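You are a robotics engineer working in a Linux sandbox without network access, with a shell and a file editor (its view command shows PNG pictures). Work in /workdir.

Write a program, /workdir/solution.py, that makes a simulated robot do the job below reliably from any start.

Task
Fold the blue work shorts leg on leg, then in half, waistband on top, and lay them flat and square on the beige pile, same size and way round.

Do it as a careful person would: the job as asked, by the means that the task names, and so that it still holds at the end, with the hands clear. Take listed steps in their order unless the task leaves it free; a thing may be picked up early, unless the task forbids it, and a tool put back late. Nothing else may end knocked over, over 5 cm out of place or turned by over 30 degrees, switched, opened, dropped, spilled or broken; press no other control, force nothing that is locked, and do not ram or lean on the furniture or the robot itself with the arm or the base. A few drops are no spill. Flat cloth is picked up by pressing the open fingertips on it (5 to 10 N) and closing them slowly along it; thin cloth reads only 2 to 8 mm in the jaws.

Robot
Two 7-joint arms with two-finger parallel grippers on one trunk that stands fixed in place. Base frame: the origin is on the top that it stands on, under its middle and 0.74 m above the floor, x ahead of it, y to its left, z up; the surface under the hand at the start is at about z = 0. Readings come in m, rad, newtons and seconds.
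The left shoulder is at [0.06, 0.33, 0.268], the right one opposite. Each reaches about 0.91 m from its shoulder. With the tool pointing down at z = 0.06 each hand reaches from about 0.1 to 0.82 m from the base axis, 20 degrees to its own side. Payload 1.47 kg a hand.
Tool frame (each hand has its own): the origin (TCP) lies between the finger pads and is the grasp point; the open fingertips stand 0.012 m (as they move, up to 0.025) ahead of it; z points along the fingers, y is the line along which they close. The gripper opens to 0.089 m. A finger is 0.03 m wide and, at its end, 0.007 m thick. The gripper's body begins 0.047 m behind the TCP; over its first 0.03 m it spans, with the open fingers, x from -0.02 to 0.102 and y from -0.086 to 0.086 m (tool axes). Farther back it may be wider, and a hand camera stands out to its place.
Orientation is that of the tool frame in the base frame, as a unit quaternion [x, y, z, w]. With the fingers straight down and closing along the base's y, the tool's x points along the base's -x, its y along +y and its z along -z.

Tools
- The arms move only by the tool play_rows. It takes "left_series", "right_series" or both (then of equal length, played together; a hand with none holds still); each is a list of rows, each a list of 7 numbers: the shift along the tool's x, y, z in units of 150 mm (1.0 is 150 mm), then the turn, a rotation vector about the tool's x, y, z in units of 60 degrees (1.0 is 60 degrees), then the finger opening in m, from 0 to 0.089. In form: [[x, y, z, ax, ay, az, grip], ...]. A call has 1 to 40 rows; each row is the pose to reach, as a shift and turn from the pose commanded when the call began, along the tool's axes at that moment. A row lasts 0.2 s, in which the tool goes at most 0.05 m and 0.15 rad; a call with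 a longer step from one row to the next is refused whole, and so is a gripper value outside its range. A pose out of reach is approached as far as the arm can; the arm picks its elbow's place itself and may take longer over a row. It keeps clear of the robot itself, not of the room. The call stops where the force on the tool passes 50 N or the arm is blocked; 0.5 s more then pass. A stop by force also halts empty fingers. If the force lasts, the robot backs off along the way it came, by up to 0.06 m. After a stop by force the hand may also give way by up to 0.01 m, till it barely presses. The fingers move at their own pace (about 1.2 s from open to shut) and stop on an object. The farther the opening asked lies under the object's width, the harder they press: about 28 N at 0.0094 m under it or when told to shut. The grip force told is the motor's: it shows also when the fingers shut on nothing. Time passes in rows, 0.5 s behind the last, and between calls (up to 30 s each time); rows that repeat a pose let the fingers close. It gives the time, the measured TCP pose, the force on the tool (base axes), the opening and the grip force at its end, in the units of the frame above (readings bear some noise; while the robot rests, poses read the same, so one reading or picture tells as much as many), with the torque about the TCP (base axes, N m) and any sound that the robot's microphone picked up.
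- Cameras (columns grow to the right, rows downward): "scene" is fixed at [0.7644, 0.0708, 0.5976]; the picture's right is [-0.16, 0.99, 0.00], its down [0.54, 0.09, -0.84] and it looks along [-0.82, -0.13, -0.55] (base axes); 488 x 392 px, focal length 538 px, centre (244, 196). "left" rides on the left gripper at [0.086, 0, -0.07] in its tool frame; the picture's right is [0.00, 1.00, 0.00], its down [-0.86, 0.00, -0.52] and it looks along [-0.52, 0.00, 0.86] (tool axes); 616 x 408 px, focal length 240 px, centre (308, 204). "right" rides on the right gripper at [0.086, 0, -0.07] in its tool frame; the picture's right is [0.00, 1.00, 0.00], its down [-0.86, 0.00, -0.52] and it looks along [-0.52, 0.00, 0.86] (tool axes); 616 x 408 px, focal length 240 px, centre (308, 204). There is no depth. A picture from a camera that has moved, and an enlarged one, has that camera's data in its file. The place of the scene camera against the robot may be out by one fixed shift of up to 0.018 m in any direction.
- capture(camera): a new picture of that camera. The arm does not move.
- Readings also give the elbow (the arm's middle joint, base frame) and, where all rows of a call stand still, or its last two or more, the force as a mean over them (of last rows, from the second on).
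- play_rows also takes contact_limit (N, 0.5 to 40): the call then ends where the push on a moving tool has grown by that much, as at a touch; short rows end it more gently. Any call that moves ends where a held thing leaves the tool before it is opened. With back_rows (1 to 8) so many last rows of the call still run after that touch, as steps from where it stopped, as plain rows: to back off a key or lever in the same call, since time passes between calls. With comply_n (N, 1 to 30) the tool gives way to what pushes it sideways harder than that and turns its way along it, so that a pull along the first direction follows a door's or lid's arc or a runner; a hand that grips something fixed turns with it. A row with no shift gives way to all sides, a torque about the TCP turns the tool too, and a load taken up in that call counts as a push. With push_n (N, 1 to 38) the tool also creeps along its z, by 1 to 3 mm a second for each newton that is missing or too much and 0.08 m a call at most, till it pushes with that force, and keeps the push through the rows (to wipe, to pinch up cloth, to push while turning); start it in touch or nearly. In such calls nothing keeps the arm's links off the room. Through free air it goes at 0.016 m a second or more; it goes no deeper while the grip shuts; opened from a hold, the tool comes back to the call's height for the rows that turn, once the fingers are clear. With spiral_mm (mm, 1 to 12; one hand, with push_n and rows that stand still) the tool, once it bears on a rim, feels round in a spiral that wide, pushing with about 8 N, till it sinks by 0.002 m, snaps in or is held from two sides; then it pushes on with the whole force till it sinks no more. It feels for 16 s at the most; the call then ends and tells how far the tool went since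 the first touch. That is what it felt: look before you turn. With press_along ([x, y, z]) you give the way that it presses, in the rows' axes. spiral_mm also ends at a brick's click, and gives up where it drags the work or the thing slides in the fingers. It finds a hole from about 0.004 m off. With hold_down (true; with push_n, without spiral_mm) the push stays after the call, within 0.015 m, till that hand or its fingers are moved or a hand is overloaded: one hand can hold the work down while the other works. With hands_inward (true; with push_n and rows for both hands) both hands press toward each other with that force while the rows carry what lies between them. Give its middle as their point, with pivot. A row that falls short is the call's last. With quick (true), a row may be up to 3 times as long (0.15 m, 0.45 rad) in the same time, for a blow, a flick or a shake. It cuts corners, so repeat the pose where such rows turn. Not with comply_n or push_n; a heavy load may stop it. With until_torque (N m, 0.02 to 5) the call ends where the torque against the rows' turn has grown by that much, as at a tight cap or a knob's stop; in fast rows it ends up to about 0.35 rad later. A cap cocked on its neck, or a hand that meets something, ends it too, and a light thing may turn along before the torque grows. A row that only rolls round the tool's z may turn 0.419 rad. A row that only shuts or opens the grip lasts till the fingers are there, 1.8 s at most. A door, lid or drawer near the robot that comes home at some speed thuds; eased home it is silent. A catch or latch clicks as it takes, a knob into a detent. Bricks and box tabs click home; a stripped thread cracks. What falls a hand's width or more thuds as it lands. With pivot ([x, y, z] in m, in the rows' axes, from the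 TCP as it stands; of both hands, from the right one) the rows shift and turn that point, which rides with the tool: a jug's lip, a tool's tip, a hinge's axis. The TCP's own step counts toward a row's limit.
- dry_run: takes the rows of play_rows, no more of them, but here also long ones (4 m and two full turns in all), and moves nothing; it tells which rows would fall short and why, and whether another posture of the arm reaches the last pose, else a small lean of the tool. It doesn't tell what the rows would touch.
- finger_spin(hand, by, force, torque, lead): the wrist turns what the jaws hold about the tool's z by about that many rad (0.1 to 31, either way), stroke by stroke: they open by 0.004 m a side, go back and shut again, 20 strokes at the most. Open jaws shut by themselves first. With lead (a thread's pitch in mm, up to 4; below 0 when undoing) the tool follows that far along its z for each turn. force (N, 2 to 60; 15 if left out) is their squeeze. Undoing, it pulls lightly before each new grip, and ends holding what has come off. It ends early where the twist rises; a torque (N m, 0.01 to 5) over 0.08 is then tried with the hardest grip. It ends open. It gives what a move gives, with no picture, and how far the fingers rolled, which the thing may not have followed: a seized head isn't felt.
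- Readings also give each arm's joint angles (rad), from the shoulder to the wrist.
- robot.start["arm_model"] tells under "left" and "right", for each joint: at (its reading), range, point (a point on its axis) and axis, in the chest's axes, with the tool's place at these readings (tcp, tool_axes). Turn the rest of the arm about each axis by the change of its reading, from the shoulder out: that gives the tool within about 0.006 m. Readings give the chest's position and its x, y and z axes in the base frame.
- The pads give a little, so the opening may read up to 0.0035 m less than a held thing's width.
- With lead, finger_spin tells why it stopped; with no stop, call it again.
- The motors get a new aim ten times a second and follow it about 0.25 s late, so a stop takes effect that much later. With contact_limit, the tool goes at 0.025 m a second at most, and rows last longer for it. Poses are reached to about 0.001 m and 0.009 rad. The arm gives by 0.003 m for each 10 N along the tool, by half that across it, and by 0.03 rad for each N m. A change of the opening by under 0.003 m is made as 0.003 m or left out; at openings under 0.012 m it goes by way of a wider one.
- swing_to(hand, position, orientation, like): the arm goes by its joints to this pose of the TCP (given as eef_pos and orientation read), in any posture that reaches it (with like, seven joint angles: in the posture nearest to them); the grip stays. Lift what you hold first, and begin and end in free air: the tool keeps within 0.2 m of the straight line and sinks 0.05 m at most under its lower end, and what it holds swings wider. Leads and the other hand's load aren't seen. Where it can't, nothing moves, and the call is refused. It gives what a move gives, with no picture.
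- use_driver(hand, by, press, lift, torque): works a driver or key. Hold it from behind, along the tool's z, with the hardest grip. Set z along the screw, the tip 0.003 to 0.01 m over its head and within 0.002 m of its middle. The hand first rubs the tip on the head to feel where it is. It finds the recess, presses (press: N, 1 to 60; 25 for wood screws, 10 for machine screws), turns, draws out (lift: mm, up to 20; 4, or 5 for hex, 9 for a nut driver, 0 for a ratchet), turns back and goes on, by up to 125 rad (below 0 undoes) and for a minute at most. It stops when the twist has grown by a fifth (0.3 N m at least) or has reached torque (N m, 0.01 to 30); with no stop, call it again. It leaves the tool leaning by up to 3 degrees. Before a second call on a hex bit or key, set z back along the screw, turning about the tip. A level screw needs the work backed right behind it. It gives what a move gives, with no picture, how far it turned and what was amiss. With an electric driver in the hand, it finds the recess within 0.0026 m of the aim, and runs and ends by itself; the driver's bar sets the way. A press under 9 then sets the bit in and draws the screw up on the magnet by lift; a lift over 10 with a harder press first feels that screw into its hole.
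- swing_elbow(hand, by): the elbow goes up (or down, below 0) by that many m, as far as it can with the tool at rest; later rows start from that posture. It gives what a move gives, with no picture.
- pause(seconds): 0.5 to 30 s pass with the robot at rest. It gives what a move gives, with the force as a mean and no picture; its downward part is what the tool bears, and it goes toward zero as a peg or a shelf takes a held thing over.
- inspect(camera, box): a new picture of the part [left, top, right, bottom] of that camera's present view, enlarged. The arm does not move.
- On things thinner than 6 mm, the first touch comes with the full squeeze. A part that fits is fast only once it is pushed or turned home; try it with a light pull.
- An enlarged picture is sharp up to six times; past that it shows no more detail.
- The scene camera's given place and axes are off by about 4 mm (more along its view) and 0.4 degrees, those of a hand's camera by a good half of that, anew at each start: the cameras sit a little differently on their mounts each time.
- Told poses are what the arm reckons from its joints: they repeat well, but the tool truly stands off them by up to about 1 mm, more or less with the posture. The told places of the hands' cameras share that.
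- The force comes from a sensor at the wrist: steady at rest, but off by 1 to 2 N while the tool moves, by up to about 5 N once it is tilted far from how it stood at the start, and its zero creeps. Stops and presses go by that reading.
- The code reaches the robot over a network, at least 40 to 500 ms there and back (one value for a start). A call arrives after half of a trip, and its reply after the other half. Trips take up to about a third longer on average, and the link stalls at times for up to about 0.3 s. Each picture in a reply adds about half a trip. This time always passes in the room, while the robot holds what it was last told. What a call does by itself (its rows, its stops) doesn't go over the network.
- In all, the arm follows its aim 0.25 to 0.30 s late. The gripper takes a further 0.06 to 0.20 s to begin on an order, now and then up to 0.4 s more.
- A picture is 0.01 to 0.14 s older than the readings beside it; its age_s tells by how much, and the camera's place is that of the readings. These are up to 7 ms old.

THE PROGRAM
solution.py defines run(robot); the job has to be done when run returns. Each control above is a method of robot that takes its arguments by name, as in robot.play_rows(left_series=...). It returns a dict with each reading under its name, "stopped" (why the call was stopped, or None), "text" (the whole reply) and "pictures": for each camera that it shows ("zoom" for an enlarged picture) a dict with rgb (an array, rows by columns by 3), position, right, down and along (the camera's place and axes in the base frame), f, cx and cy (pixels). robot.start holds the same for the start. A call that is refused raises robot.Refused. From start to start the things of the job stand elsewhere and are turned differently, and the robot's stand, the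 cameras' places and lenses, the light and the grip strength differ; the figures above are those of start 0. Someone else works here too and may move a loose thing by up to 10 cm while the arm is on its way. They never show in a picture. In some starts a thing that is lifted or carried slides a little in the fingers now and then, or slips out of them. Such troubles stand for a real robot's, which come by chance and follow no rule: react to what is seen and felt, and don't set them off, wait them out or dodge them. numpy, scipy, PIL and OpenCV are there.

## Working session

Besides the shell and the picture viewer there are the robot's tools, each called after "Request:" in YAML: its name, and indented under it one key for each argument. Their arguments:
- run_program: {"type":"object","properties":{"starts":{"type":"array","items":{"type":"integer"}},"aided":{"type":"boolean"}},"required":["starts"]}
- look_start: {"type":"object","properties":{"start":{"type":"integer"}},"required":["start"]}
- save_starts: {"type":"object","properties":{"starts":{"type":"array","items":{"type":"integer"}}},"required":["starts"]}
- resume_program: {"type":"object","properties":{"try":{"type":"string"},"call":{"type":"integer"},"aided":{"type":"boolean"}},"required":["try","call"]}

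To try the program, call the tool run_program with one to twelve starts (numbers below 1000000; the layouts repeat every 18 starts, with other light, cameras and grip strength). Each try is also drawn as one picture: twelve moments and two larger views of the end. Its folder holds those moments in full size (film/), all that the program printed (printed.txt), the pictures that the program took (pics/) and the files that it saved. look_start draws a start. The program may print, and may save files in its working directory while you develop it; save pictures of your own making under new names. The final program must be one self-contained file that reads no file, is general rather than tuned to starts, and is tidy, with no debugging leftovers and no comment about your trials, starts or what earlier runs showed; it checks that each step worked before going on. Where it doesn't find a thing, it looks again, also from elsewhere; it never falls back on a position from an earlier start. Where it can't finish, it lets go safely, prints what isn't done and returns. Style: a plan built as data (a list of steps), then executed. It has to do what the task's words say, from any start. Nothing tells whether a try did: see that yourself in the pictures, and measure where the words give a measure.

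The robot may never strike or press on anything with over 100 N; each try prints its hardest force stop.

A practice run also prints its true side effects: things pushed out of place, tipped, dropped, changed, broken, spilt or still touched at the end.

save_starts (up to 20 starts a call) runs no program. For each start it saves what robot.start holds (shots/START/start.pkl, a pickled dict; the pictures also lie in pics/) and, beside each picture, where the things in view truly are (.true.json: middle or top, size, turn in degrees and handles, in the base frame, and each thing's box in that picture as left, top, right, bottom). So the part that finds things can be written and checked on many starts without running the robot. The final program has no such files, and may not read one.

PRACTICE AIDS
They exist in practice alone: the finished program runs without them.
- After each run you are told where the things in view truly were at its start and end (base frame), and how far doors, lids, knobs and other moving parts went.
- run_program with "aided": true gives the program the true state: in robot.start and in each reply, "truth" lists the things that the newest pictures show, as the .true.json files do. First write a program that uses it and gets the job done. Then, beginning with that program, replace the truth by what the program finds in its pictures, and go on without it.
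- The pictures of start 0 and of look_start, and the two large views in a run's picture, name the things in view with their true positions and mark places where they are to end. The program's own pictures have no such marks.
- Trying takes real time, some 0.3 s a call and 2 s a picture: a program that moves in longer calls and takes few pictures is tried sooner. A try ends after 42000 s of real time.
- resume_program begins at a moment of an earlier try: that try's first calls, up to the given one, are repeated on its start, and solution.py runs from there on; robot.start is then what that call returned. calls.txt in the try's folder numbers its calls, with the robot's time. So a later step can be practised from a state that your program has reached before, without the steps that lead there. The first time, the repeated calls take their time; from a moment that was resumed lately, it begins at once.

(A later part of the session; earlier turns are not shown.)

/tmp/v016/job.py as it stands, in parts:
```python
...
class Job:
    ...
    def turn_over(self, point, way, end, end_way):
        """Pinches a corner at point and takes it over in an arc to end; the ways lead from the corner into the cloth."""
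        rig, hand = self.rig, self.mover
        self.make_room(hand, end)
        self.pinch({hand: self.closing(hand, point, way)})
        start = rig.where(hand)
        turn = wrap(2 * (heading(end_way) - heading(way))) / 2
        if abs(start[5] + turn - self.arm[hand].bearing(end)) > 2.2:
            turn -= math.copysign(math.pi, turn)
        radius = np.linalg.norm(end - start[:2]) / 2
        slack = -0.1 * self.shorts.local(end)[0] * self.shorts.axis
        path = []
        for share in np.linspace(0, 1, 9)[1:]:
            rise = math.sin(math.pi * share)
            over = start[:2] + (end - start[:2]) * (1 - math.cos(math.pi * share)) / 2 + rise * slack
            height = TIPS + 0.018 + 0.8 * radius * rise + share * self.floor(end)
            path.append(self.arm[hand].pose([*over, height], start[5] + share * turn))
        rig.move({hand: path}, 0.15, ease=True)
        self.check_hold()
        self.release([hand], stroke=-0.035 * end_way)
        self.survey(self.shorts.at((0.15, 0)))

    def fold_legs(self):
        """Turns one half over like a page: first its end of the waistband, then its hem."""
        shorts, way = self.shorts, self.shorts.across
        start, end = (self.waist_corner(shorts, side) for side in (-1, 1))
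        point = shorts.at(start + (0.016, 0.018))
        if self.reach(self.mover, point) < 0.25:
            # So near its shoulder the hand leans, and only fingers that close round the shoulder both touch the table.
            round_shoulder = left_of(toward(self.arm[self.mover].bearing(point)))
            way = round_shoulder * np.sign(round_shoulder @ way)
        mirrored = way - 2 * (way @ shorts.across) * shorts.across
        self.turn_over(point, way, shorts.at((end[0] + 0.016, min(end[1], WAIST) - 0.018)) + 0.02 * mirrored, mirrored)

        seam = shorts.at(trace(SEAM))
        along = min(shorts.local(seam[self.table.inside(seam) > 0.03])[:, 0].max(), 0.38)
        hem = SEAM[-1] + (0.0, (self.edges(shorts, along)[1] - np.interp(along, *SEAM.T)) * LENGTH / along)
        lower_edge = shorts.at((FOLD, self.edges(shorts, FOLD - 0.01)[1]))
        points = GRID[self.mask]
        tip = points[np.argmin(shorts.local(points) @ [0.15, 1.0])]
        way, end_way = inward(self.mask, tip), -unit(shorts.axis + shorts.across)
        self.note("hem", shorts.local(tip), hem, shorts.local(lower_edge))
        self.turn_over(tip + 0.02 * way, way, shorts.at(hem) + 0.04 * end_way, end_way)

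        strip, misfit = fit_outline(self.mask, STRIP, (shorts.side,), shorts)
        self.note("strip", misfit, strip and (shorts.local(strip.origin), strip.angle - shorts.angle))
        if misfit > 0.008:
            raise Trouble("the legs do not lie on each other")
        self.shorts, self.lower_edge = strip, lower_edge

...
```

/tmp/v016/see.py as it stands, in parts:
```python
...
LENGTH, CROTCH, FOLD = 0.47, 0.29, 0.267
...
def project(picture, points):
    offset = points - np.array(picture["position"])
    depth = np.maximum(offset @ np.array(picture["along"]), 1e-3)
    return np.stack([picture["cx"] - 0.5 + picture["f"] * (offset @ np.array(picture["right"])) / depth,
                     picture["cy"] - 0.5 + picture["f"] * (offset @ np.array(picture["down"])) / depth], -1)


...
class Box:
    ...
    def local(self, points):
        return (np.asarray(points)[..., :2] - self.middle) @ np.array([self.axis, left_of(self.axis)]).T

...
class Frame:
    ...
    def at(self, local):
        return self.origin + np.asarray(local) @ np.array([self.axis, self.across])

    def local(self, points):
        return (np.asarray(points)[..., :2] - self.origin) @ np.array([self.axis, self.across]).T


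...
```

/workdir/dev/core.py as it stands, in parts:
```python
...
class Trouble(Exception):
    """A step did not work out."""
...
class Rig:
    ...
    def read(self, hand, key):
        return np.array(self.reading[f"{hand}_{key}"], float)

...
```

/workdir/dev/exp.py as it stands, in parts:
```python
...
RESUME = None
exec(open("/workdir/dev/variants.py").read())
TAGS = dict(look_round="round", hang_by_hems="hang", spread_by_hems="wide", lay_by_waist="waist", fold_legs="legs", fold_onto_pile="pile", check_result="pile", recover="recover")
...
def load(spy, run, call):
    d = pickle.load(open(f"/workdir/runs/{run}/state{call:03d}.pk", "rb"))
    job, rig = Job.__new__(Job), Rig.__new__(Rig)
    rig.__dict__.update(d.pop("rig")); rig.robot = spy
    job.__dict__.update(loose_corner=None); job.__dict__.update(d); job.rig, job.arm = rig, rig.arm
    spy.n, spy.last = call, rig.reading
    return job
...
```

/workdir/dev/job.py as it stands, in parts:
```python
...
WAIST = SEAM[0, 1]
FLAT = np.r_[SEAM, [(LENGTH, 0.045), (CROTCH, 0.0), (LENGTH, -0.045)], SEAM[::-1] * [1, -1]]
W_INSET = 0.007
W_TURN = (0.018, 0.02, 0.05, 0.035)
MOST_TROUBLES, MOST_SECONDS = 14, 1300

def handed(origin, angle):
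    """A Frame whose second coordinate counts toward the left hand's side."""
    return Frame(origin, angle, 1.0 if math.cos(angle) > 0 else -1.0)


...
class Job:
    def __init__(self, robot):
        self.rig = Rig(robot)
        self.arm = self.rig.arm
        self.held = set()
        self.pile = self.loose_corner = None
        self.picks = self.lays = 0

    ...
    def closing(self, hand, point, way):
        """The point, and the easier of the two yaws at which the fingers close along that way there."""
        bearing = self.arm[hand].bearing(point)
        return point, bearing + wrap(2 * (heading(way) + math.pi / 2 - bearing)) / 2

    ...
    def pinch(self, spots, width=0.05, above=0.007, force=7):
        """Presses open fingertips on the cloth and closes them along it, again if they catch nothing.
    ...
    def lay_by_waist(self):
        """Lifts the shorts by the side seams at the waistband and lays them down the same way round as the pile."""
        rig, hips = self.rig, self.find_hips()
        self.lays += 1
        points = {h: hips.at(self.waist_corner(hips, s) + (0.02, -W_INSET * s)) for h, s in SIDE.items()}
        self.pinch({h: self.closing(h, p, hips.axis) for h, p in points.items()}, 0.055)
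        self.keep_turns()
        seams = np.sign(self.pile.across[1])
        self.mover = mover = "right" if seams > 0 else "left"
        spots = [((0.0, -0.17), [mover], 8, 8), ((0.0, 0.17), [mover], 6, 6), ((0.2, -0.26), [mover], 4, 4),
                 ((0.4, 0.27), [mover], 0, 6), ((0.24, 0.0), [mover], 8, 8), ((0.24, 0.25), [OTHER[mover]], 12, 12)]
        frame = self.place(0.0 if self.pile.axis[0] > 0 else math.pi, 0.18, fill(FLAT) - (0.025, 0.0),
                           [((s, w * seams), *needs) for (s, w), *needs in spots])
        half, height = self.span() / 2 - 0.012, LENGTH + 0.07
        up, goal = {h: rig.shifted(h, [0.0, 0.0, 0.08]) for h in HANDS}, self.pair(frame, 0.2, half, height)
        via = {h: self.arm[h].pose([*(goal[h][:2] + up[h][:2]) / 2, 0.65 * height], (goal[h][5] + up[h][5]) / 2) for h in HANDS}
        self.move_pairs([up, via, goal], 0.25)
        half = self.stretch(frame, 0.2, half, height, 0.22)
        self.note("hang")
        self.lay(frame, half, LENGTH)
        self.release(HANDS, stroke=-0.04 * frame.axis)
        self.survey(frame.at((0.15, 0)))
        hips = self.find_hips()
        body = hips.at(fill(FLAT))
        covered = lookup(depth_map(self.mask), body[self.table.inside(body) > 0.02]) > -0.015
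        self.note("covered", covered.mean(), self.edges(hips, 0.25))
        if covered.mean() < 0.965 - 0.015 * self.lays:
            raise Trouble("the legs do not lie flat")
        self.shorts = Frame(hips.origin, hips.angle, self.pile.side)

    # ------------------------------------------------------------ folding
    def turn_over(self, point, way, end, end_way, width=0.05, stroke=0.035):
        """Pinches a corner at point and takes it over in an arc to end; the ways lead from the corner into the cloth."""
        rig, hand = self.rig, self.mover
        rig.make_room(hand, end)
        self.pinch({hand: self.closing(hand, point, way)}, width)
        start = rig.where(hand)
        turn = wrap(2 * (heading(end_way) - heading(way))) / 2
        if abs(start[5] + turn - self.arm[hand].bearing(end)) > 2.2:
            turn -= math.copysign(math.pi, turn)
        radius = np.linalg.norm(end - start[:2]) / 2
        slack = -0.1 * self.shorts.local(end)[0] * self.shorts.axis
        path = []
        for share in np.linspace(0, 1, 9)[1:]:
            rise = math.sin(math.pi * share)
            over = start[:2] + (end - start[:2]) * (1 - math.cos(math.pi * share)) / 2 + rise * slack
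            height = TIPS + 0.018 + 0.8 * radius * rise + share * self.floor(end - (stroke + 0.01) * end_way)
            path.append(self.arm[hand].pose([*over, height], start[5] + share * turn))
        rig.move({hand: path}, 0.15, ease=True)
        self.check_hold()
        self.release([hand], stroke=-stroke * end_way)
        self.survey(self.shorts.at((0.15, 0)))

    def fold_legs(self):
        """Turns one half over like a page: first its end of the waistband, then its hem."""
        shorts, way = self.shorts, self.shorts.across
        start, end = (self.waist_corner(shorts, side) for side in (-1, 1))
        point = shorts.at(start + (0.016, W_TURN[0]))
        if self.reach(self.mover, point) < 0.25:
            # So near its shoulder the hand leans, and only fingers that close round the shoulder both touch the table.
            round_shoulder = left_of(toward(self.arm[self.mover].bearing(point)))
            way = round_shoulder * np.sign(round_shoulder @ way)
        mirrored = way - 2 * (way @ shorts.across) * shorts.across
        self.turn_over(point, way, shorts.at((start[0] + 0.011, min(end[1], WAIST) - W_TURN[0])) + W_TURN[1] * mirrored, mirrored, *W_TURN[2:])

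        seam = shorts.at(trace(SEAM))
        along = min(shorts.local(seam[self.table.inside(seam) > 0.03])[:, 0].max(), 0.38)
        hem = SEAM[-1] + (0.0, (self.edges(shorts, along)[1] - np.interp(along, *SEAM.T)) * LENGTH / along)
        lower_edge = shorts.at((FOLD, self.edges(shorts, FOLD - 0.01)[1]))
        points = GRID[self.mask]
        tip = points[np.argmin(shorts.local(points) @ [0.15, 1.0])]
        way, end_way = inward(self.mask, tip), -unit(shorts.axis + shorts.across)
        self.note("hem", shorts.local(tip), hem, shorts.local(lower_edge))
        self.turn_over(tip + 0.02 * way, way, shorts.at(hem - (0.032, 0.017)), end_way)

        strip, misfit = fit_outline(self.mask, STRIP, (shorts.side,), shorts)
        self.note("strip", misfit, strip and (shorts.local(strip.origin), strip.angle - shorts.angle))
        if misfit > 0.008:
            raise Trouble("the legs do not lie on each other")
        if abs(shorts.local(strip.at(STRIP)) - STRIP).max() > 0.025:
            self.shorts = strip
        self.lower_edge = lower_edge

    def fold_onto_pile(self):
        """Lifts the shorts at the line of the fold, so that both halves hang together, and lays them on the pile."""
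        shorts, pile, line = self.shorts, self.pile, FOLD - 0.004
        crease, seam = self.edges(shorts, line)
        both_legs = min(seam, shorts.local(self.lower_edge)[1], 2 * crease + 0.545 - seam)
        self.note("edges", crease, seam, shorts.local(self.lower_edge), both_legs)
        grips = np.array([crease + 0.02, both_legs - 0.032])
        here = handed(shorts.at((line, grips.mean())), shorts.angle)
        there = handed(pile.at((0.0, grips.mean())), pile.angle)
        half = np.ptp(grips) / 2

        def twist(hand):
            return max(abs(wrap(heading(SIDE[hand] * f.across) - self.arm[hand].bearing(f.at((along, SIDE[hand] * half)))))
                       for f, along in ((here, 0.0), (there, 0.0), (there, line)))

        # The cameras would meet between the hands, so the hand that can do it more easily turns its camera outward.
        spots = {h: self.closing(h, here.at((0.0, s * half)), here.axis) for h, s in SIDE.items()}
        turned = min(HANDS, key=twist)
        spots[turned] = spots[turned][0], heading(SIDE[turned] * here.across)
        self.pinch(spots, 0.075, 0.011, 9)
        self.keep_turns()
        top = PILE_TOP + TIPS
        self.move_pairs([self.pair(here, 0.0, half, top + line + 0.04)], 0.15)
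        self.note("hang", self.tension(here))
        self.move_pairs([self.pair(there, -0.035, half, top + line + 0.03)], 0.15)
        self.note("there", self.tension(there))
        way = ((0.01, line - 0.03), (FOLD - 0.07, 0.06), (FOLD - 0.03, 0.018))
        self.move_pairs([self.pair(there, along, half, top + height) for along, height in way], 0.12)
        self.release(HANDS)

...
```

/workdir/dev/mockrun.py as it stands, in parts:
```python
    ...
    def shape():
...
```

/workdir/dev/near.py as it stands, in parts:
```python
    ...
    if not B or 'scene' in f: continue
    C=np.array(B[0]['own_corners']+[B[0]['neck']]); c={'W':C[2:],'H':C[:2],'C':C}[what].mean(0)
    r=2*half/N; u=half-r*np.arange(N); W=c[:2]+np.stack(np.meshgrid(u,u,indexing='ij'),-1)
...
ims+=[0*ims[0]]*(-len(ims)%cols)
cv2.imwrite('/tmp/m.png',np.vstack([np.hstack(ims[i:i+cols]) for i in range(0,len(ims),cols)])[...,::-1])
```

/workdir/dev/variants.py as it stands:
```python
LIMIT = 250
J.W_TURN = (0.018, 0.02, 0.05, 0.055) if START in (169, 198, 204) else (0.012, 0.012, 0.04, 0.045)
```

```bash
cd /workdir; python3 - <<'E'
p='dev/job.py'; s=open(p).read()
def rep(a,b):
    global s
    assert s.count(a)==1,(a,s.count(a)); s=s.replace(a,b)
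rep("W_INSET = 0.007\nW_TURN = (0.018, 0.02, 0.05, 0.035)\n","")
rep("(0.02, -W_INSET * s)","(0.02, -0.007 * s)")
rep("def turn_over(self, point, way, end, end_way, width=0.05, stroke=0.035):","def turn_over(self, point, way, end, end_way, stroke):")
rep("self.pinch({hand: self.closing(hand, point, way)}, width)","self.pinch({hand: self.closing(hand, point, way)})")
rep("point = shorts.at(start + (0.016, W_TURN[0]))","point = shorts.at(start + (0.016, 0.018))")
rep('''        self.turn_over(point, way, shorts.at((start[0] + 0.011, min(end[1], WAIST) - W_TURN[0])) + W_TURN[1] * mirrored, mirrored, *W_TURN[2:])
''','''        goal = shorts.at((start[0] + 0.014, min(-start[1], end[1], WAIST) - 0.018))
        self.turn_over(point, way, goal + 0.02 * mirrored, mirrored, 0.048)
''')
rep("shorts.at(hem - (0.032, 0.017)), end_way)","shorts.at(hem - (0.032, 0.02)), end_way, 0.035)")
rep('''        if misfit > 0.008:
            raise Trouble("the legs do not lie on each other")
''','''        self.folds += 1
        if misfit > 0.003 + 0.002 * self.folds:
            raise Trouble("the legs do not lie on each other")
''')
rep("self.picks = self.lays = 0","self.picks = self.lays = self.folds = 0")
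rep("self.shorts, self.pile, FOLD - 0.004","self.shorts, self.pile, FOLD - 0.006")
rep("there = handed(pile.at((0.0, grips.mean())), pile.angle)","there = handed(pile.at((0.0, grips.mean() + 0.132 - (crease + seam) / 2)), pile.angle)")
open(p,'w').write(s)
open('dev/variants.py','w').write("LIMIT = 250\n")
E
mkdir -p dev/old/v019; cp dev/{core,see,job}.py dev/old/v019/; (for l in 7 9 10 12 13 1; do N=2 python3 /tmp/clear.py $l > /tmp/c$l.txt 2>&1 & done; wait); cat /tmp/c{7,9,10,12,13,1}.txt; cat solution.py
```

```text
LAYOUT 7 {'left'} t 210 ['Done: the shorts lie folded on the pile.'] swings 12
   l round r0.040@1 p0.14 e0.000 q0.1 | hang r0.082@67 p0.10 e0.000 q-0.3 | wide r0.073@92 p0.11 e0.000 q-0.3 | waist r0.078@125 p0.10 e0.000 q-0.2 | legs r0.080@168 p0.16 e0.000 q-0.7 | pile r0.076@197 p0.15 e0.000 q-0.4
   r round r0.476@7 p0.22 e0.000 q-0.3 | hang r0.493@13 p0.23 e0.000 q0.5 | wide r0.602@90 p0.26 e0.000 q0.4 | waist r0.586@124 p0.26 e0.000 q0.3 | legs r0.383@171 p0.22 e0.000 q0.9 | pile r0.368@195 p0.15 e0.000 q0.6
LAYOUT 9 {'left'} t 212 ['Done: the shorts lie folded on the pile.'] swings 13
   l round r0.067@1 p0.14 e0.000 q0.2 | hang r0.117@28 p0.09 e0.000 q-0.4 | wide r0.097@96 p0.09 e0.000 q-0.7 | waist r0.097@129 p0.10 e0.000 q-0.2 | legs r0.097@172 p0.16 e0.000 q-0.7 | pile r0.096@200 p0.13 e0.000 q-0.3
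   r round r0.521@7 p0.22 e0.000 q-0.4 | hang r0.538@13 p0.24 e0.000 q0.5 | wide r0.630@94 p0.24 e0.000 q0.4 | waist r0.639@128 p0.26 e0.000 q0.3 | legs r0.425@175 p0.22 e0.000 q0.9 | pile r0.411@197 p0.16 e0.000 q0.6
LAYOUT 10 {'left'} t 200 ['Done: the shorts lie folded on the pile.'] swings 8
   l round r0.152@0 p0.14 e0.000 q0.1 | hang r0.191@29 p0.10 e0.000 q-0.3 | wide r0.211@90 p0.11 e0.000 q-0.5 | waist r0.211@123 p0.10 e0.000 q-0.4 | legs r0.211@165 p0.15 e0.000 q-0.7 | pile r0.108@185 p0.10 e0.000 q-0.4
   r round r0.621@7 p0.21 e0.000 q-0.5 | hang r0.628@13 p0.23 e0.000 q0.6 | wide r0.691@74 p0.24 e0.000 q0.3 | waist r0.702@126 p0.33 e0.000 q0.4 | legs r0.496@168 p0.23 e0.000 q1.0 | pile r0.339@185 p0.14 e0.000 q0.4
LAYOUT 12 {'left'} t 201 ['Done: the shorts lie folded on the pile.'] swings 8
   l round r0.067@1 p0.14 e0.000 q0.2 | hang r0.124@28 p0.10 e0.000 q-0.4 | wide r0.110@90 p0.12 e0.000 q-0.4 | waist r0.110@123 p0.10 e0.000 q-0.3 | legs r0.110@166 p0.16 e0.000 q-0.7 | pile r0.081@188 p0.13 e0.000 q-0.4
   r round r0.521@7 p0.22 e0.000 q-0.4 | hang r0.535@13 p0.24 e0.000 q0.5 | wide r0.639@93 p0.26 e0.000 q0.4 | waist r0.647@126 p0.27 e0.000 q0.3 | legs r0.425@169 p0.22 e0.000 q0.9 | pile r0.358@185 p0.18 e0.000 q0.5
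LAYOUT 13 {'left'} t 215 ['Done: the shorts lie folded on the pile.'] swings 14
   l round r0.067@1 p0.14 e0.000 q0.2 | hang r0.111@29 p0.09 e0.000 q-0.4 | wide r0.092@96 p0.11 e0.000 q-0.3 | waist r0.092@130 p0.10 e0.000 q-0.3 | legs r0.092@173 p0.16 e0.000 q-0.7 | pile r0.092@209 p0.15 e0.000 q-0.4
   r round r0.521@7 p0.21 e0.000 q-0.5 | hang r0.528@13 p0.23 e0.000 q0.6 | wide r0.656@94 p0.27 e0.000 q0.5 | waist r0.629@130 p0.26 e0.000 q0.3 | legs r0.426@176 p0.22 e0.000 q0.9 | pile r0.413@201 p0.15 e0.000 q0.6
LAYOUT 1 set() t 186 ['Done: the shorts lie folded on the pile.'] swings 0
   l round r0.203@13 p0.14 e0.000 q0.1 | hang r0.178@29 p0.23 e0.000 q0.2 | wide r0.203@83 p0.22 e0.000 q0.4 | waist r0.203@111 p0.19 e0.000 q0.6 | legs r0.153@154 p0.30 e0.000 q-0.2 | pile r0.115@173 p0.25 e0.000 q0.3
   r round r0.716@10 p0.22 e0.000 q-0.3 | hang r0.616@25 p0.24 e0.000 q0.4 | wide r0.689@67 p0.30 e0.000 q0.4 | waist r0.689@114 p0.29 e0.000 q0.4 | legs r0.465@157 p0.19 e0.000 q1.1 | pile r0.346@173 p0.15 e0.000 q0.9
import sys; sys.path.insert(0, "/workdir/dev")
from exp import run
```

Request:
run_program:
  starts: [187,191,207,208,210,211]
  aided: true

```text
start 187: the program ran to its end; ended at 416 s after 204 calls; force stops 0; side effects: none; picture: runs/019_start187/film.png
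truly, at the start (base frame, m): blue work shorts middle [0.257, -0.231, 0.027], its own corners (two of the hem, then the upper outer ends) [[0.221, -0.186, 0.001], [0.205, -0.31, 0.001], [0.212, -0.252, 0.013], [0.17, -0.214, 0.001]], the middle of its top edge [0.208, -0.365, 0.033], 24% lying open; folded beige work shorts middle [0.32, 0.16, 0.024], turned 105.0 degrees; folded beige work shorts middle [0.328, 0.153, 0.008], turned 102.0 degrees
truly, at the end (base frame, m): blue work shorts middle [0.342, 0.14, 0.043], its own corners (two of the hem, then the upper outer ends) [[0.232, 0.261, 0.042], [0.259, 0.272, 0.034], [0.199, 0.176, 0.045], [0.201, 0.121, 0.05]], the middle of its top edge [0.224, 0.018, 0.046], 31% lying open; folded beige work shorts middle [0.32, 0.16, 0.024], turned 105.0 degrees; folded beige work shorts middle [0.328, 0.153, 0.008], turned 102.0 degrees
0 s: find the pile and the shorts
14 s: unfold the shorts in the air
68 s: spread them with the waistband flat
99 s: lay them flat by the waistband
141 s: fold leg on leg
trouble: the legs do not lie on each other
192 s: unfold the shorts in the air
249 s: spread them with the waistband flat
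278 s: lay them flat by the waistband
325 s: fold leg on leg
375 s: fold them in half and lay them on the pile
408 s: check that they lie square on the pile
Done: the shorts lie folded on the pile.

start 191: the program ran to its end; ended at 413 s after 210 calls; force stops 0; side effects: none; picture: runs/019_start191/film.png
truly, at the start (base frame, m): blue work shorts middle [0.266, -0.339, 0.027], its own corners (two of the hem, then the upper outer ends) [[0.24, -0.287, 0.001], [0.199, -0.405, 0.001], [0.217, -0.35, 0.013], [0.184, -0.304, 0.001]], the middle of its top edge [0.191, -0.459, 0.034], 24% lying open; folded beige work shorts middle [0.311, 0.192, 0.024], turned 93.0 degrees; folded beige work shorts middle [0.319, 0.193, 0.008], turned 90.0 degrees
truly, at the end (base frame, m): blue work shorts middle [0.41, -0.186, 0.0], its own corners (two of the hem, then the upper outer ends) [[0.605, -0.065, -0.068], [0.567, -0.023, -0.096], [0.209, -0.087, 0.026], [0.315, -0.342, 0.01]], the middle of its top edge [0.171, -0.274, 0.029], 44% lying open; folded beige work shorts middle [0.311, 0.192, 0.024], turned 93.0 degrees; folded beige work shorts middle [0.319, 0.193, 0.008], turned 90.0 degrees
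0 s: find the pile and the shorts
16 s: unfold the shorts in the air
75 s: spread them with the waistband flat
103 s: lay them flat by the waistband
145 s: fold leg on leg
194 s: fold them in half and lay them on the pile
222 s: check that they lie square on the pile
trouble: an edge of the shorts is 2.1 cm off the pile's
230 s: unfold the shorts in the air
292 s: spread them with the waistband flat
320 s: lay them flat by the waistband
367 s: fold leg on leg
trouble: the legs do not lie on each other
Not done: fold leg on leg; fold them in half and lay them on the pile; check that they lie square on the pile

start 207: the program ran to its end; ended at 310 s after 145 calls; force stops 0; side effects: none; picture: runs/019_start207/film.png
truly, at the start (base frame, m): blue work shorts middle [0.316, -0.31, 0.027], its own corners (two of the hem, then the upper outer ends) [[0.29, -0.259, 0.002], [0.248, -0.376, 0.001], [0.267, -0.321, 0.013], [0.235, -0.275, 0.001]], the middle of its top edge [0.239, -0.43, 0.034], 24% lying open; folded beige work shorts middle [0.324, 0.163, 0.024], turned 106.0 degrees; folded beige work shorts middle [0.333, 0.155, 0.008], turned 104.0 degrees
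truly, at the end (base frame, m): blue work shorts middle [0.229, -0.343, 0.008], its own corners (two of the hem, then the upper outer ends) [[0.469, -0.521, 0.014], [0.107, 0.034, 0.013], [0.38, -0.284, 0.001], [0.22, -0.593, 0.02]], the middle of its top edge [0.32, -0.446, 0.001], 56% lying open; folded beige work shorts middle [0.324, 0.163, 0.024], turned 106.0 degrees; folded beige work shorts middle [0.333, 0.155, 0.008], turned 104.0 degrees
0 s: find the pile and the shorts
16 s: unfold the shorts in the air
76 s: spread them with the waistband flat
105 s: lay them flat by the waistband
156 s: fold leg on leg
trouble: the legs do not lie on each other
210 s: unfold the shorts in the air
274 s: spread them with the waistband flat
trouble: the waistband does not lie flat
Not done: spread them with the waistband flat; lay them flat by the waistband; fold leg on leg; fold them in half and lay them on the pile; check that they lie square on the pile

start 208: the program ran to its end; ended at 234 s after 106 calls; force stops 0; side effects: none; picture: runs/019_start208/film.png
truly, at the start (base frame, m): blue work shorts middle [0.273, -0.159, 0.027], its own corners (two of the hem, then the upper outer ends) [[0.243, -0.109, 0.002], [0.21, -0.229, 0.001], [0.225, -0.174, 0.013], [0.188, -0.13, 0.001]], the middle of its top edge [0.206, -0.284, 0.034], 24% lying open; folded beige work shorts middle [0.354, 0.248, 0.024], turned 74.0 degrees; folded beige work shorts middle [0.352, 0.236, 0.008], turned 71.0 degrees
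truly, at the end (base frame, m): blue work shorts middle [0.365, 0.23, 0.043], its own corners (two of the hem, then the upper outer ends) [[0.364, 0.36, 0.033], [0.338, 0.419, 0.039], [0.234, 0.32, 0.051], [0.258, 0.327, 0.044]], the middle of its top edge [0.185, 0.159, 0.056], 30% lying open; folded beige work shorts middle [0.354, 0.248, 0.024], turned 74.0 degrees; folded beige work shorts middle [0.352, 0.236, 0.008], turned 71.0 degrees
0 s: find the pile and the shorts
17 s: unfold the shorts in the air
74 s: spread them with the waistband flat
101 s: lay them flat by the waistband
146 s: fold leg on leg
199 s: fold them in half and lay them on the pile
227 s: check that they lie square on the pile
Done: the shorts lie folded on the pile.

start 210: the program ran to its end; ended at 207 s after 185 calls; force stops 0; side effects: none; picture: runs/019_start210/film.png
truly, at the start (base frame, m): blue work shorts middle [0.333, -0.112, 0.027], its own corners (two of the hem, then the upper outer ends) [[0.293, -0.07, 0.002], [0.286, -0.194, 0.001], [0.289, -0.137, 0.013], [0.244, -0.102, 0.001]], the middle of its top edge [0.293, -0.249, 0.034], 24% lying open
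truly, at the end (base frame, m): blue work shorts middle [0.333, -0.112, 0.027], its own corners (two of the hem, then the upper outer ends) [[0.293, -0.07, 0.002], [0.286, -0.194, 0.001], [0.289, -0.137, 0.013], [0.244, -0.102, 0.001]], the middle of its top edge [0.293, -0.249, 0.034], 24% lying open; folded beige work shorts middle [0.365, 0.359, 0.024], turned 95.0 degrees; folded beige work shorts middle [0.372, 0.358, 0.008], turned 92.0 degrees
0 s: find the pile and the shorts
trouble: the beige pile is not in view
24 s: find the pile and the shorts
trouble: the beige pile is not in view
37 s: find the pile and the shorts
trouble: the beige pile is not in view
50 s: find the pile and the shorts
trouble: the beige pile is not in view
62 s: find the pile and the shorts
trouble: the beige pile is not in view
75 s: find the pile and the shorts
trouble: the beige pile is not in view
88 s: find the pile and the shorts
trouble: the beige pile is not in view
101 s: find the pile and the shorts
trouble: the beige pile is not in view
114 s: find the pile and the shorts
trouble: the beige pile is not in view
127 s: find the pile and the shorts
trouble: the beige pile is not in view
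140 s: find the pile and the shorts
trouble: the beige pile is not in view
152 s: find the pile and the shorts
trouble: the beige pile is not in view
165 s: find the pile and the shorts
trouble: the beige pile is not in view
178 s: find the pile and the shorts
trouble: the beige pile is not in view
191 s: find the pile and the shorts
trouble: the beige pile is not in view
Not done: find the pile and the shorts; unfold the shorts in the air; spread them with the waistband flat; lay them flat by the waistband; fold leg on leg; fold them in half and lay them on the pile; check that they lie square on the pile

start 211: the program ran to its end; ended at 349 s after 179 calls; force stops 0; side effects: none; picture: runs/019_start211/film.png
truly, at the start (base frame, m): blue work shorts middle [0.275, -0.292, 0.027], its own corners (two of the hem, then the upper outer ends) [[0.23, -0.256, 0.002], [0.241, -0.379, 0.001], [0.236, -0.322, 0.013], [0.187, -0.294, 0.001]], the middle of its top edge [0.256, -0.433, 0.034], 24% lying open; folded beige work shorts middle [0.309, 0.158, 0.024], turned 105.0 degrees; folded beige work shorts middle [0.317, 0.151, 0.008], turned 103.0 degrees
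truly, at the end (base frame, m): blue work shorts middle [0.324, 0.14, 0.041], its own corners (two of the hem, then the upper outer ends) [[0.207, 0.257, 0.042], [0.259, 0.267, 0.033], [0.187, 0.178, 0.061], [0.162, 0.142, 0.042]], the middle of its top edge [0.194, 0.0, 0.049], 32% lying open; folded beige work shorts middle [0.309, 0.158, 0.024], turned 105.0 degrees; folded beige work shorts middle [0.317, 0.151, 0.008], turned 103.0 degrees
0 s: find the pile and the shorts
16 s: unfold the shorts in the air
70 s: spread them with the waistband flat
trouble: the waistband does not lie flat
99 s: unfold the shorts in the air
133 s: spread them with the waistband flat
trouble: the waistband does not lie flat
161 s: unfold the shorts in the air
196 s: spread them with the waistband flat
223 s: lay them flat by the waistband
265 s: fold leg on leg
311 s: fold them in half and lay them on the pile
341 s: check that they lie square on the pile
Done: the shorts lie folded on the pile.
```

```bash
cd /workdir; cat > /tmp/strip.py <<'E'
import sys,glob,pickle; sys.path.insert(0,'/workdir/dev')
from job import *
np.set_printoptions(precision=3,suppress=True,linewidth=200)
ims=[]
for run in sys.argv[1:]:
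    d='/workdir/runs/'+run
    S=[(int(f[-6:-3]),pickle.load(open(f,'rb'))) for f in sorted(glob.glob(d+'/state*.pk'))]
    free=S[0][1]['free']
    allp=[f for f in sorted(glob.glob(d+'/s*.pkl')) if '_'+free+'_' in f]
    for i,f0 in enumerate(allp[:-2]):
      if not(f0.endswith('_waist.pkl') and allp[i+1].endswith('_legs.pkl') and allp[i+2].endswith('_legs.pkl')): continue
      n=int(allp[i+1].split('/')[-1][1:4]); F=[s for k,s in S if k>=n][0]['shorts']
      for f in allp[i:i+3]:
        p=pickle.load(open(f,'rb')); N=400; r=0.64/N
        u=0.54-r*np.arange(N); w=0.32-r*np.arange(N); W=F.at(np.stack(np.meshgrid(u,w,indexing='ij'),-1))
        px=project(p,np.dstack([W,np.full(W.shape[:2],0.008)])).astype(np.float32)
        im=cv2.remap(np.asarray(p['rgb']),px,None,cv2.INTER_CUBIC); im=np.clip(im*(210/np.percentile(im[...,2],90)),0,255).astype(np.uint8)
        pix=lambda q:(([0.54,0.32]-np.array(q))/r)[...,::-1].astype(np.int32)
        cv2.polylines(im,[pix(FLAT)],True,(255,0,0),1); cv2.polylines(im,[pix([(0,0),(0.3,0)])],True,(255,0,0),1)
        B=[t for t in p.get('truth') or [] if 'blue' in t['name']]
        if B:
            L=F.local(np.array(B[0]['own_corners']+[B[0]['neck']])); print(f[14:],L.round(3).tolist(),B[0]['top_z'])
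            for c,n in zip(L,'HHWWN'): cv2.circle(im,tuple(map(int,pix(c))),2,(255,255,0),-1)
        cv2.putText(im,f[14:-4],(4,14),0,0.45,(255,0,0),1); ims.append(im)
n=len(ims)//3; im=np.hstack([np.vstack(ims[3*i:3*i+3]) for i in range(n)])[...,::-1]
if n>5: im=cv2.resize(im,None,fx=5/n,fy=5/n,interpolation=cv2.INTER_AREA)
cv2.imwrite('/tmp/m.png',im)
E
python3 /tmp/strip.py 019_start187 019_start191 019_start207 019_start208 019_start211; for s in 187 191 207 208 211; do echo == $s; grep -E "\] (corner|hem|strip|edges|covered|TROUBLE|result|fit|place)" runs/019_start$s/log.txt | cut -c1-150; done
```

```text
019_start187/s072_right_waist.pkl [[0.419, -0.285], [0.404, 0.287], [0.023, 0.193], [0.018, -0.183], [-0.003, 0.0]] 0.022
019_start187/s082_right_legs.pkl [[0.187, -0.246], [0.405, 0.28], [0.017, 0.191], [0.071, 0.207], [-0.004, 0.049]] 0.047
019_start187/s094_right_legs.pkl [[0.429, 0.279], [0.403, 0.28], [0.017, 0.191], [0.08, 0.214], [-0.004, 0.051]] 0.052
019_start187/s162_right_waist.pkl [[0.422, 0.277], [0.418, -0.271], [0.023, -0.191], [0.026, 0.182], [0.001, 0.002]] 0.035
019_start187/s172_right_legs.pkl [[0.425, 0.264], [0.157, -0.193], [0.03, 0.214], [0.002, 0.203], [-0.001, 0.103]] 0.067
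019_start187/s184_right_legs.pkl [[0.409, 0.268], [0.43, 0.287], [0.037, 0.24], [0.005, 0.203], [0.005, 0.101]] 0.036
019_start191/s074_right_waist.pkl [[0.431, -0.288], [0.405, 0.295], [0.022, 0.191], [0.016, -0.183], [-0.005, -0.001]] 0.026
019_start191/s084_right_legs.pkl [[0.17, -0.244], [0.409, 0.29], [0.014, 0.189], [0.024, 0.178], [-0.011, 0.011]] 0.047
019_start191/s096_right_legs.pkl [[0.426, 0.286], [0.405, 0.29], [0.013, 0.189], [0.028, 0.181], [-0.01, 0.017]] 0.043
019_start191/s185_right_waist.pkl [[0.481, -0.269], [0.403, 0.289], [0.025, 0.195], [0.009, -0.176], [-0.005, 0.003]] 0.026
019_start191/s194_right_legs.pkl [[0.41, -0.302], [0.403, 0.282], [0.02, 0.18], [0.022, -0.169], [-0.011, -0.011]] 0.042
019_start191/s206_right_legs.pkl [[0.433, 0.272], [0.39, 0.308], [0.044, 0.195], [0.185, -0.043], [0.033, 0.004]] 0.042
019_start207/s072_right_waist.pkl [[0.47, -0.285], [0.432, 0.302], [0.014, 0.196], [0.005, -0.177], [-0.006, 0.005]] 0.018
019_start207/s082_right_legs.pkl [[0.175, -0.249], [0.435, 0.296], [0.008, 0.186], [0.041, 0.183], [-0.016, 0.033]] 0.05
019_start207/s094_right_legs.pkl [[0.449, 0.3], [0.432, 0.297], [0.008, 0.186], [0.039, 0.2], [-0.015, 0.033]] 0.049
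019_start208/s069_right_waist.pkl [[0.389, -0.277], [0.38, 0.307], [0.027, 0.192], [0.015, -0.18], [-0.0, 0.002]] 0.028
019_start208/s079_right_legs.pkl [[0.23, -0.241], [0.38, 0.301], [0.003, 0.185], [0.023, 0.187], [-0.007, 0.017]] 0.039
019_start208/s091_right_legs.pkl [[0.415, 0.262], [0.377, 0.306], [0.004, 0.184], [0.026, 0.194], [-0.003, 0.013]] 0.03
019_start211/s137_right_waist.pkl [[0.462, 0.304], [0.465, -0.309], [0.009, -0.192], [0.011, 0.184], [-0.001, -0.0]] 0.029
019_start211/s147_right_legs.pkl [[0.458, 0.295], [0.133, -0.251], [0.033, 0.161], [-0.007, 0.183], [-0.012, 0.034]] 0.052
019_start211/s159_right_legs.pkl [[0.455, 0.298], [0.445, 0.284], [0.027, 0.203], [-0.006, 0.184], [-0.013, 0.035]] 0.036
== 187
[36 t68.5] place 0.7000000000000002 [ 0.145 -0.315] 0.0
[53 t98.9] corner [0.005 0.184]
[53 t98.9] corner [ 0.009 -0.186]
[57 t110.8] place 0.4954215962893088 [ 0.205 -0.285] 0.0
[73 t140.7] covered 1.0 [-0.258  0.255]
[73 t140.7] corner [ 0.009 -0.178]
[73 t140.7] corner [0.02  0.187]
[83 t160.0] hem [ 0.182 -0.243] [0.465 0.285] [0.267 0.25 ]
[95 t189.4] strip 0.006330101146480496 (array([-0.013,  0.027]), np.float64(-0.1503881815041752))
[95 t189.4] TROUBLE the legs do not lie on each other
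[128 t249.3] place 0.7000000000000002 [ 0.145 -0.315] 0.0
[143 t277.6] corner [0.005 0.174]
[143 t277.6] corner [ 0.004 -0.177]
[147 t292.2] place 0.4954215962893088 [ 0.205 -0.285] 0.0
[163 t325.3] covered 1.0 [-0.257  0.258]
[163 t325.3] corner [ 0.015 -0.187]
[163 t325.3] corner [0.013 0.178]
[173 t350.4] hem [ 0.162 -0.2  ] [0.465 0.281] [0.267 0.255]
[185 t375.3] strip 0.003536493648793798 (array([-0.018,  0.048]), np.float64(-0.13627499653083897))
[185 t375.3] edges 0.00765233762579826 0.26960852062184393 [0.254 0.244] 0.2437459236455194
[204 t415.3] fit 0.00561789728262153 0.07415625 0.002725
[204 t415.3] result [-0.003  0.001 -0.005 -0.002]
== 191
[38 t75.2] place 0.6811029795312277 [ 0.145 -0.315] 0.0
[55 t102.7] corner [0.004 0.178]
[55 t102.7] corner [ 0.002 -0.179]
[59 t113.4] place 0.49524155727032615 [ 0.205 -0.285] 0.0
[75 t144.8] covered 1.0 [-0.257  0.255]
[75 t144.8] corner [ 0.006 -0.177]
[75 t144.8] corner [0.016 0.183]
[85 t164.2] hem [ 0.167 -0.244] [0.465 0.289] [0.267 0.253]
[97 t194.5] strip 0.004747180502942495 (array([-0.009,  0.011]), np.float64(-0.0648757160070943))
[97 t194.5] edges 0.020306617254010218 0.26054682640837745 [0.267 0.253] 0.2531655448687063
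[113 t227.9] fit 0.005518544759668171 0.0702875 0.0
[113 t227.9] result [-0.015  0.002 -0.001 -0.021]
[113 t227.9] TROUBLE an edge of the shorts is 2.1 cm off the pile's
[147 t292.4] place 0.6836926310071846 [ 0.145 -0.315] 0.0
[163 t320.0] corner [0.008 0.178]
[163 t320.0] corner [ 0.009 -0.147]
[167 t331.0] place 0.49524155727032615 [ 0.205 -0.285] 0.0
[186 t367.0] covered 1.0 [-0.252  0.253]
[186 t367.0] corner [ 0.009 -0.174]
[186 t367.0] corner [0.018 0.19 ]
[195 t382.7] hem [ 0.368 -0.303] [0.465 0.282] [0.267 0.248]
[207 t408.8] strip 0.009832400034334282 (array([ 0.024, -0.02 ]), np.float64(0.06665561726019043))
[207 t408.8] TROUBLE the legs do not lie on each other
== 207
[37 t75.8] place 0.6850607839727432 [ 0.145 -0.3  ] 0.0
[52 t105.3] corner [0.006 0.184]
[52 t105.3] corner [ 0.007 -0.182]
[56 t122.1] place 0.5844506169551871 [ 0.22 -0.3 ] 0.0
[73 t156.3] covered 1.0 [-0.259  0.262]
[73 t156.3] corner [ 0.004 -0.18 ]
[73 t156.3] corner [0.015 0.186]
[83 t178.7] hem [ 0.177 -0.25 ] [0.465 0.301] [0.267 0.257]
[95 t207.2] strip 0.005546380194696712 (array([-0.012,  0.018]), np.float64(-0.09713187913150989))
[95 t207.2] TROUBLE the legs do not lie on each other
[127 t273.9] place 0.6850607839727432 [ 0.145 -0.3  ] 0.0
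[143 t305.3] TROUBLE the waistband does not lie flat
== 208
[37 t74.5] place 0.6699228803374172 [ 0.145 -0.21 ] 0.0
[49 t101.0] corner [0.01  0.182]
[49 t101.0] corner [ 0.009 -0.19 ]
[53 t116.5] place 0.5061827956989248 [ 0.28 -0.21] 0.0
[70 t146.3] covered 1.0 [-0.256  0.26 ]
[70 t146.3] corner [ 0.006 -0.186]
[70 t146.3] corner [0.019 0.187]
[80 t167.7] hem [ 0.224 -0.238] [0.465 0.295] [0.267 0.257]
[92 t198.9] strip 0.0026184229999237957 (array([-0.008,  0.003]), np.float64(-0.03859532375618446))
[92 t198.9] edges 0.0021279437619047053 0.25978293707215555 [0.267 0.257] 0.2572548503883904
[106 t233.2] fit 0.003865830596295354 0.0722125 0.0
[106 t233.2] result [-0.004 -0.     0.004  0.005]
== 211
[36 t70.0] place 0.6582608695652014 [ 0.145 -0.3  ] 0.0
[50 t96.7] TROUBLE the waistband does not lie flat
[69 t132.7] place 0.6582608695652014 [ 0.145 -0.3  ] 0.0
[84 t158.4] TROUBLE the waistband does not lie flat
[103 t196.1] place 0.6582608695652014 [ 0.145 -0.3  ] 0.0
[117 t222.9] corner [-0.001  0.182]
[117 t222.9] corner [ 0.001 -0.184]
[123 t236.6] place 0.5744381607863209 [ 0.205 -0.285] 0.0
[138 t265.4] covered 1.0 [-0.264  0.262]
[138 t265.4] corner [ 0.004 -0.184]
[138 t265.4] corner [0.005 0.183]
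[148 t285.9] hem [ 0.129 -0.243] [0.465 0.298] [0.267 0.261]
[160 t311.4] strip 0.002671827845324741 (array([-0.015,  0.015]), np.float64(-0.02974347269447808))
[160 t311.4] edges 0.006985346502572525 0.27660739619915437 [0.267 0.261] 0.26113298477681335
[179 t348.6] fit 0.005961605897375779 0.0736 0.0
[179 t348.6] result [-0.014 -0.001 -0.001 -0.011]
```

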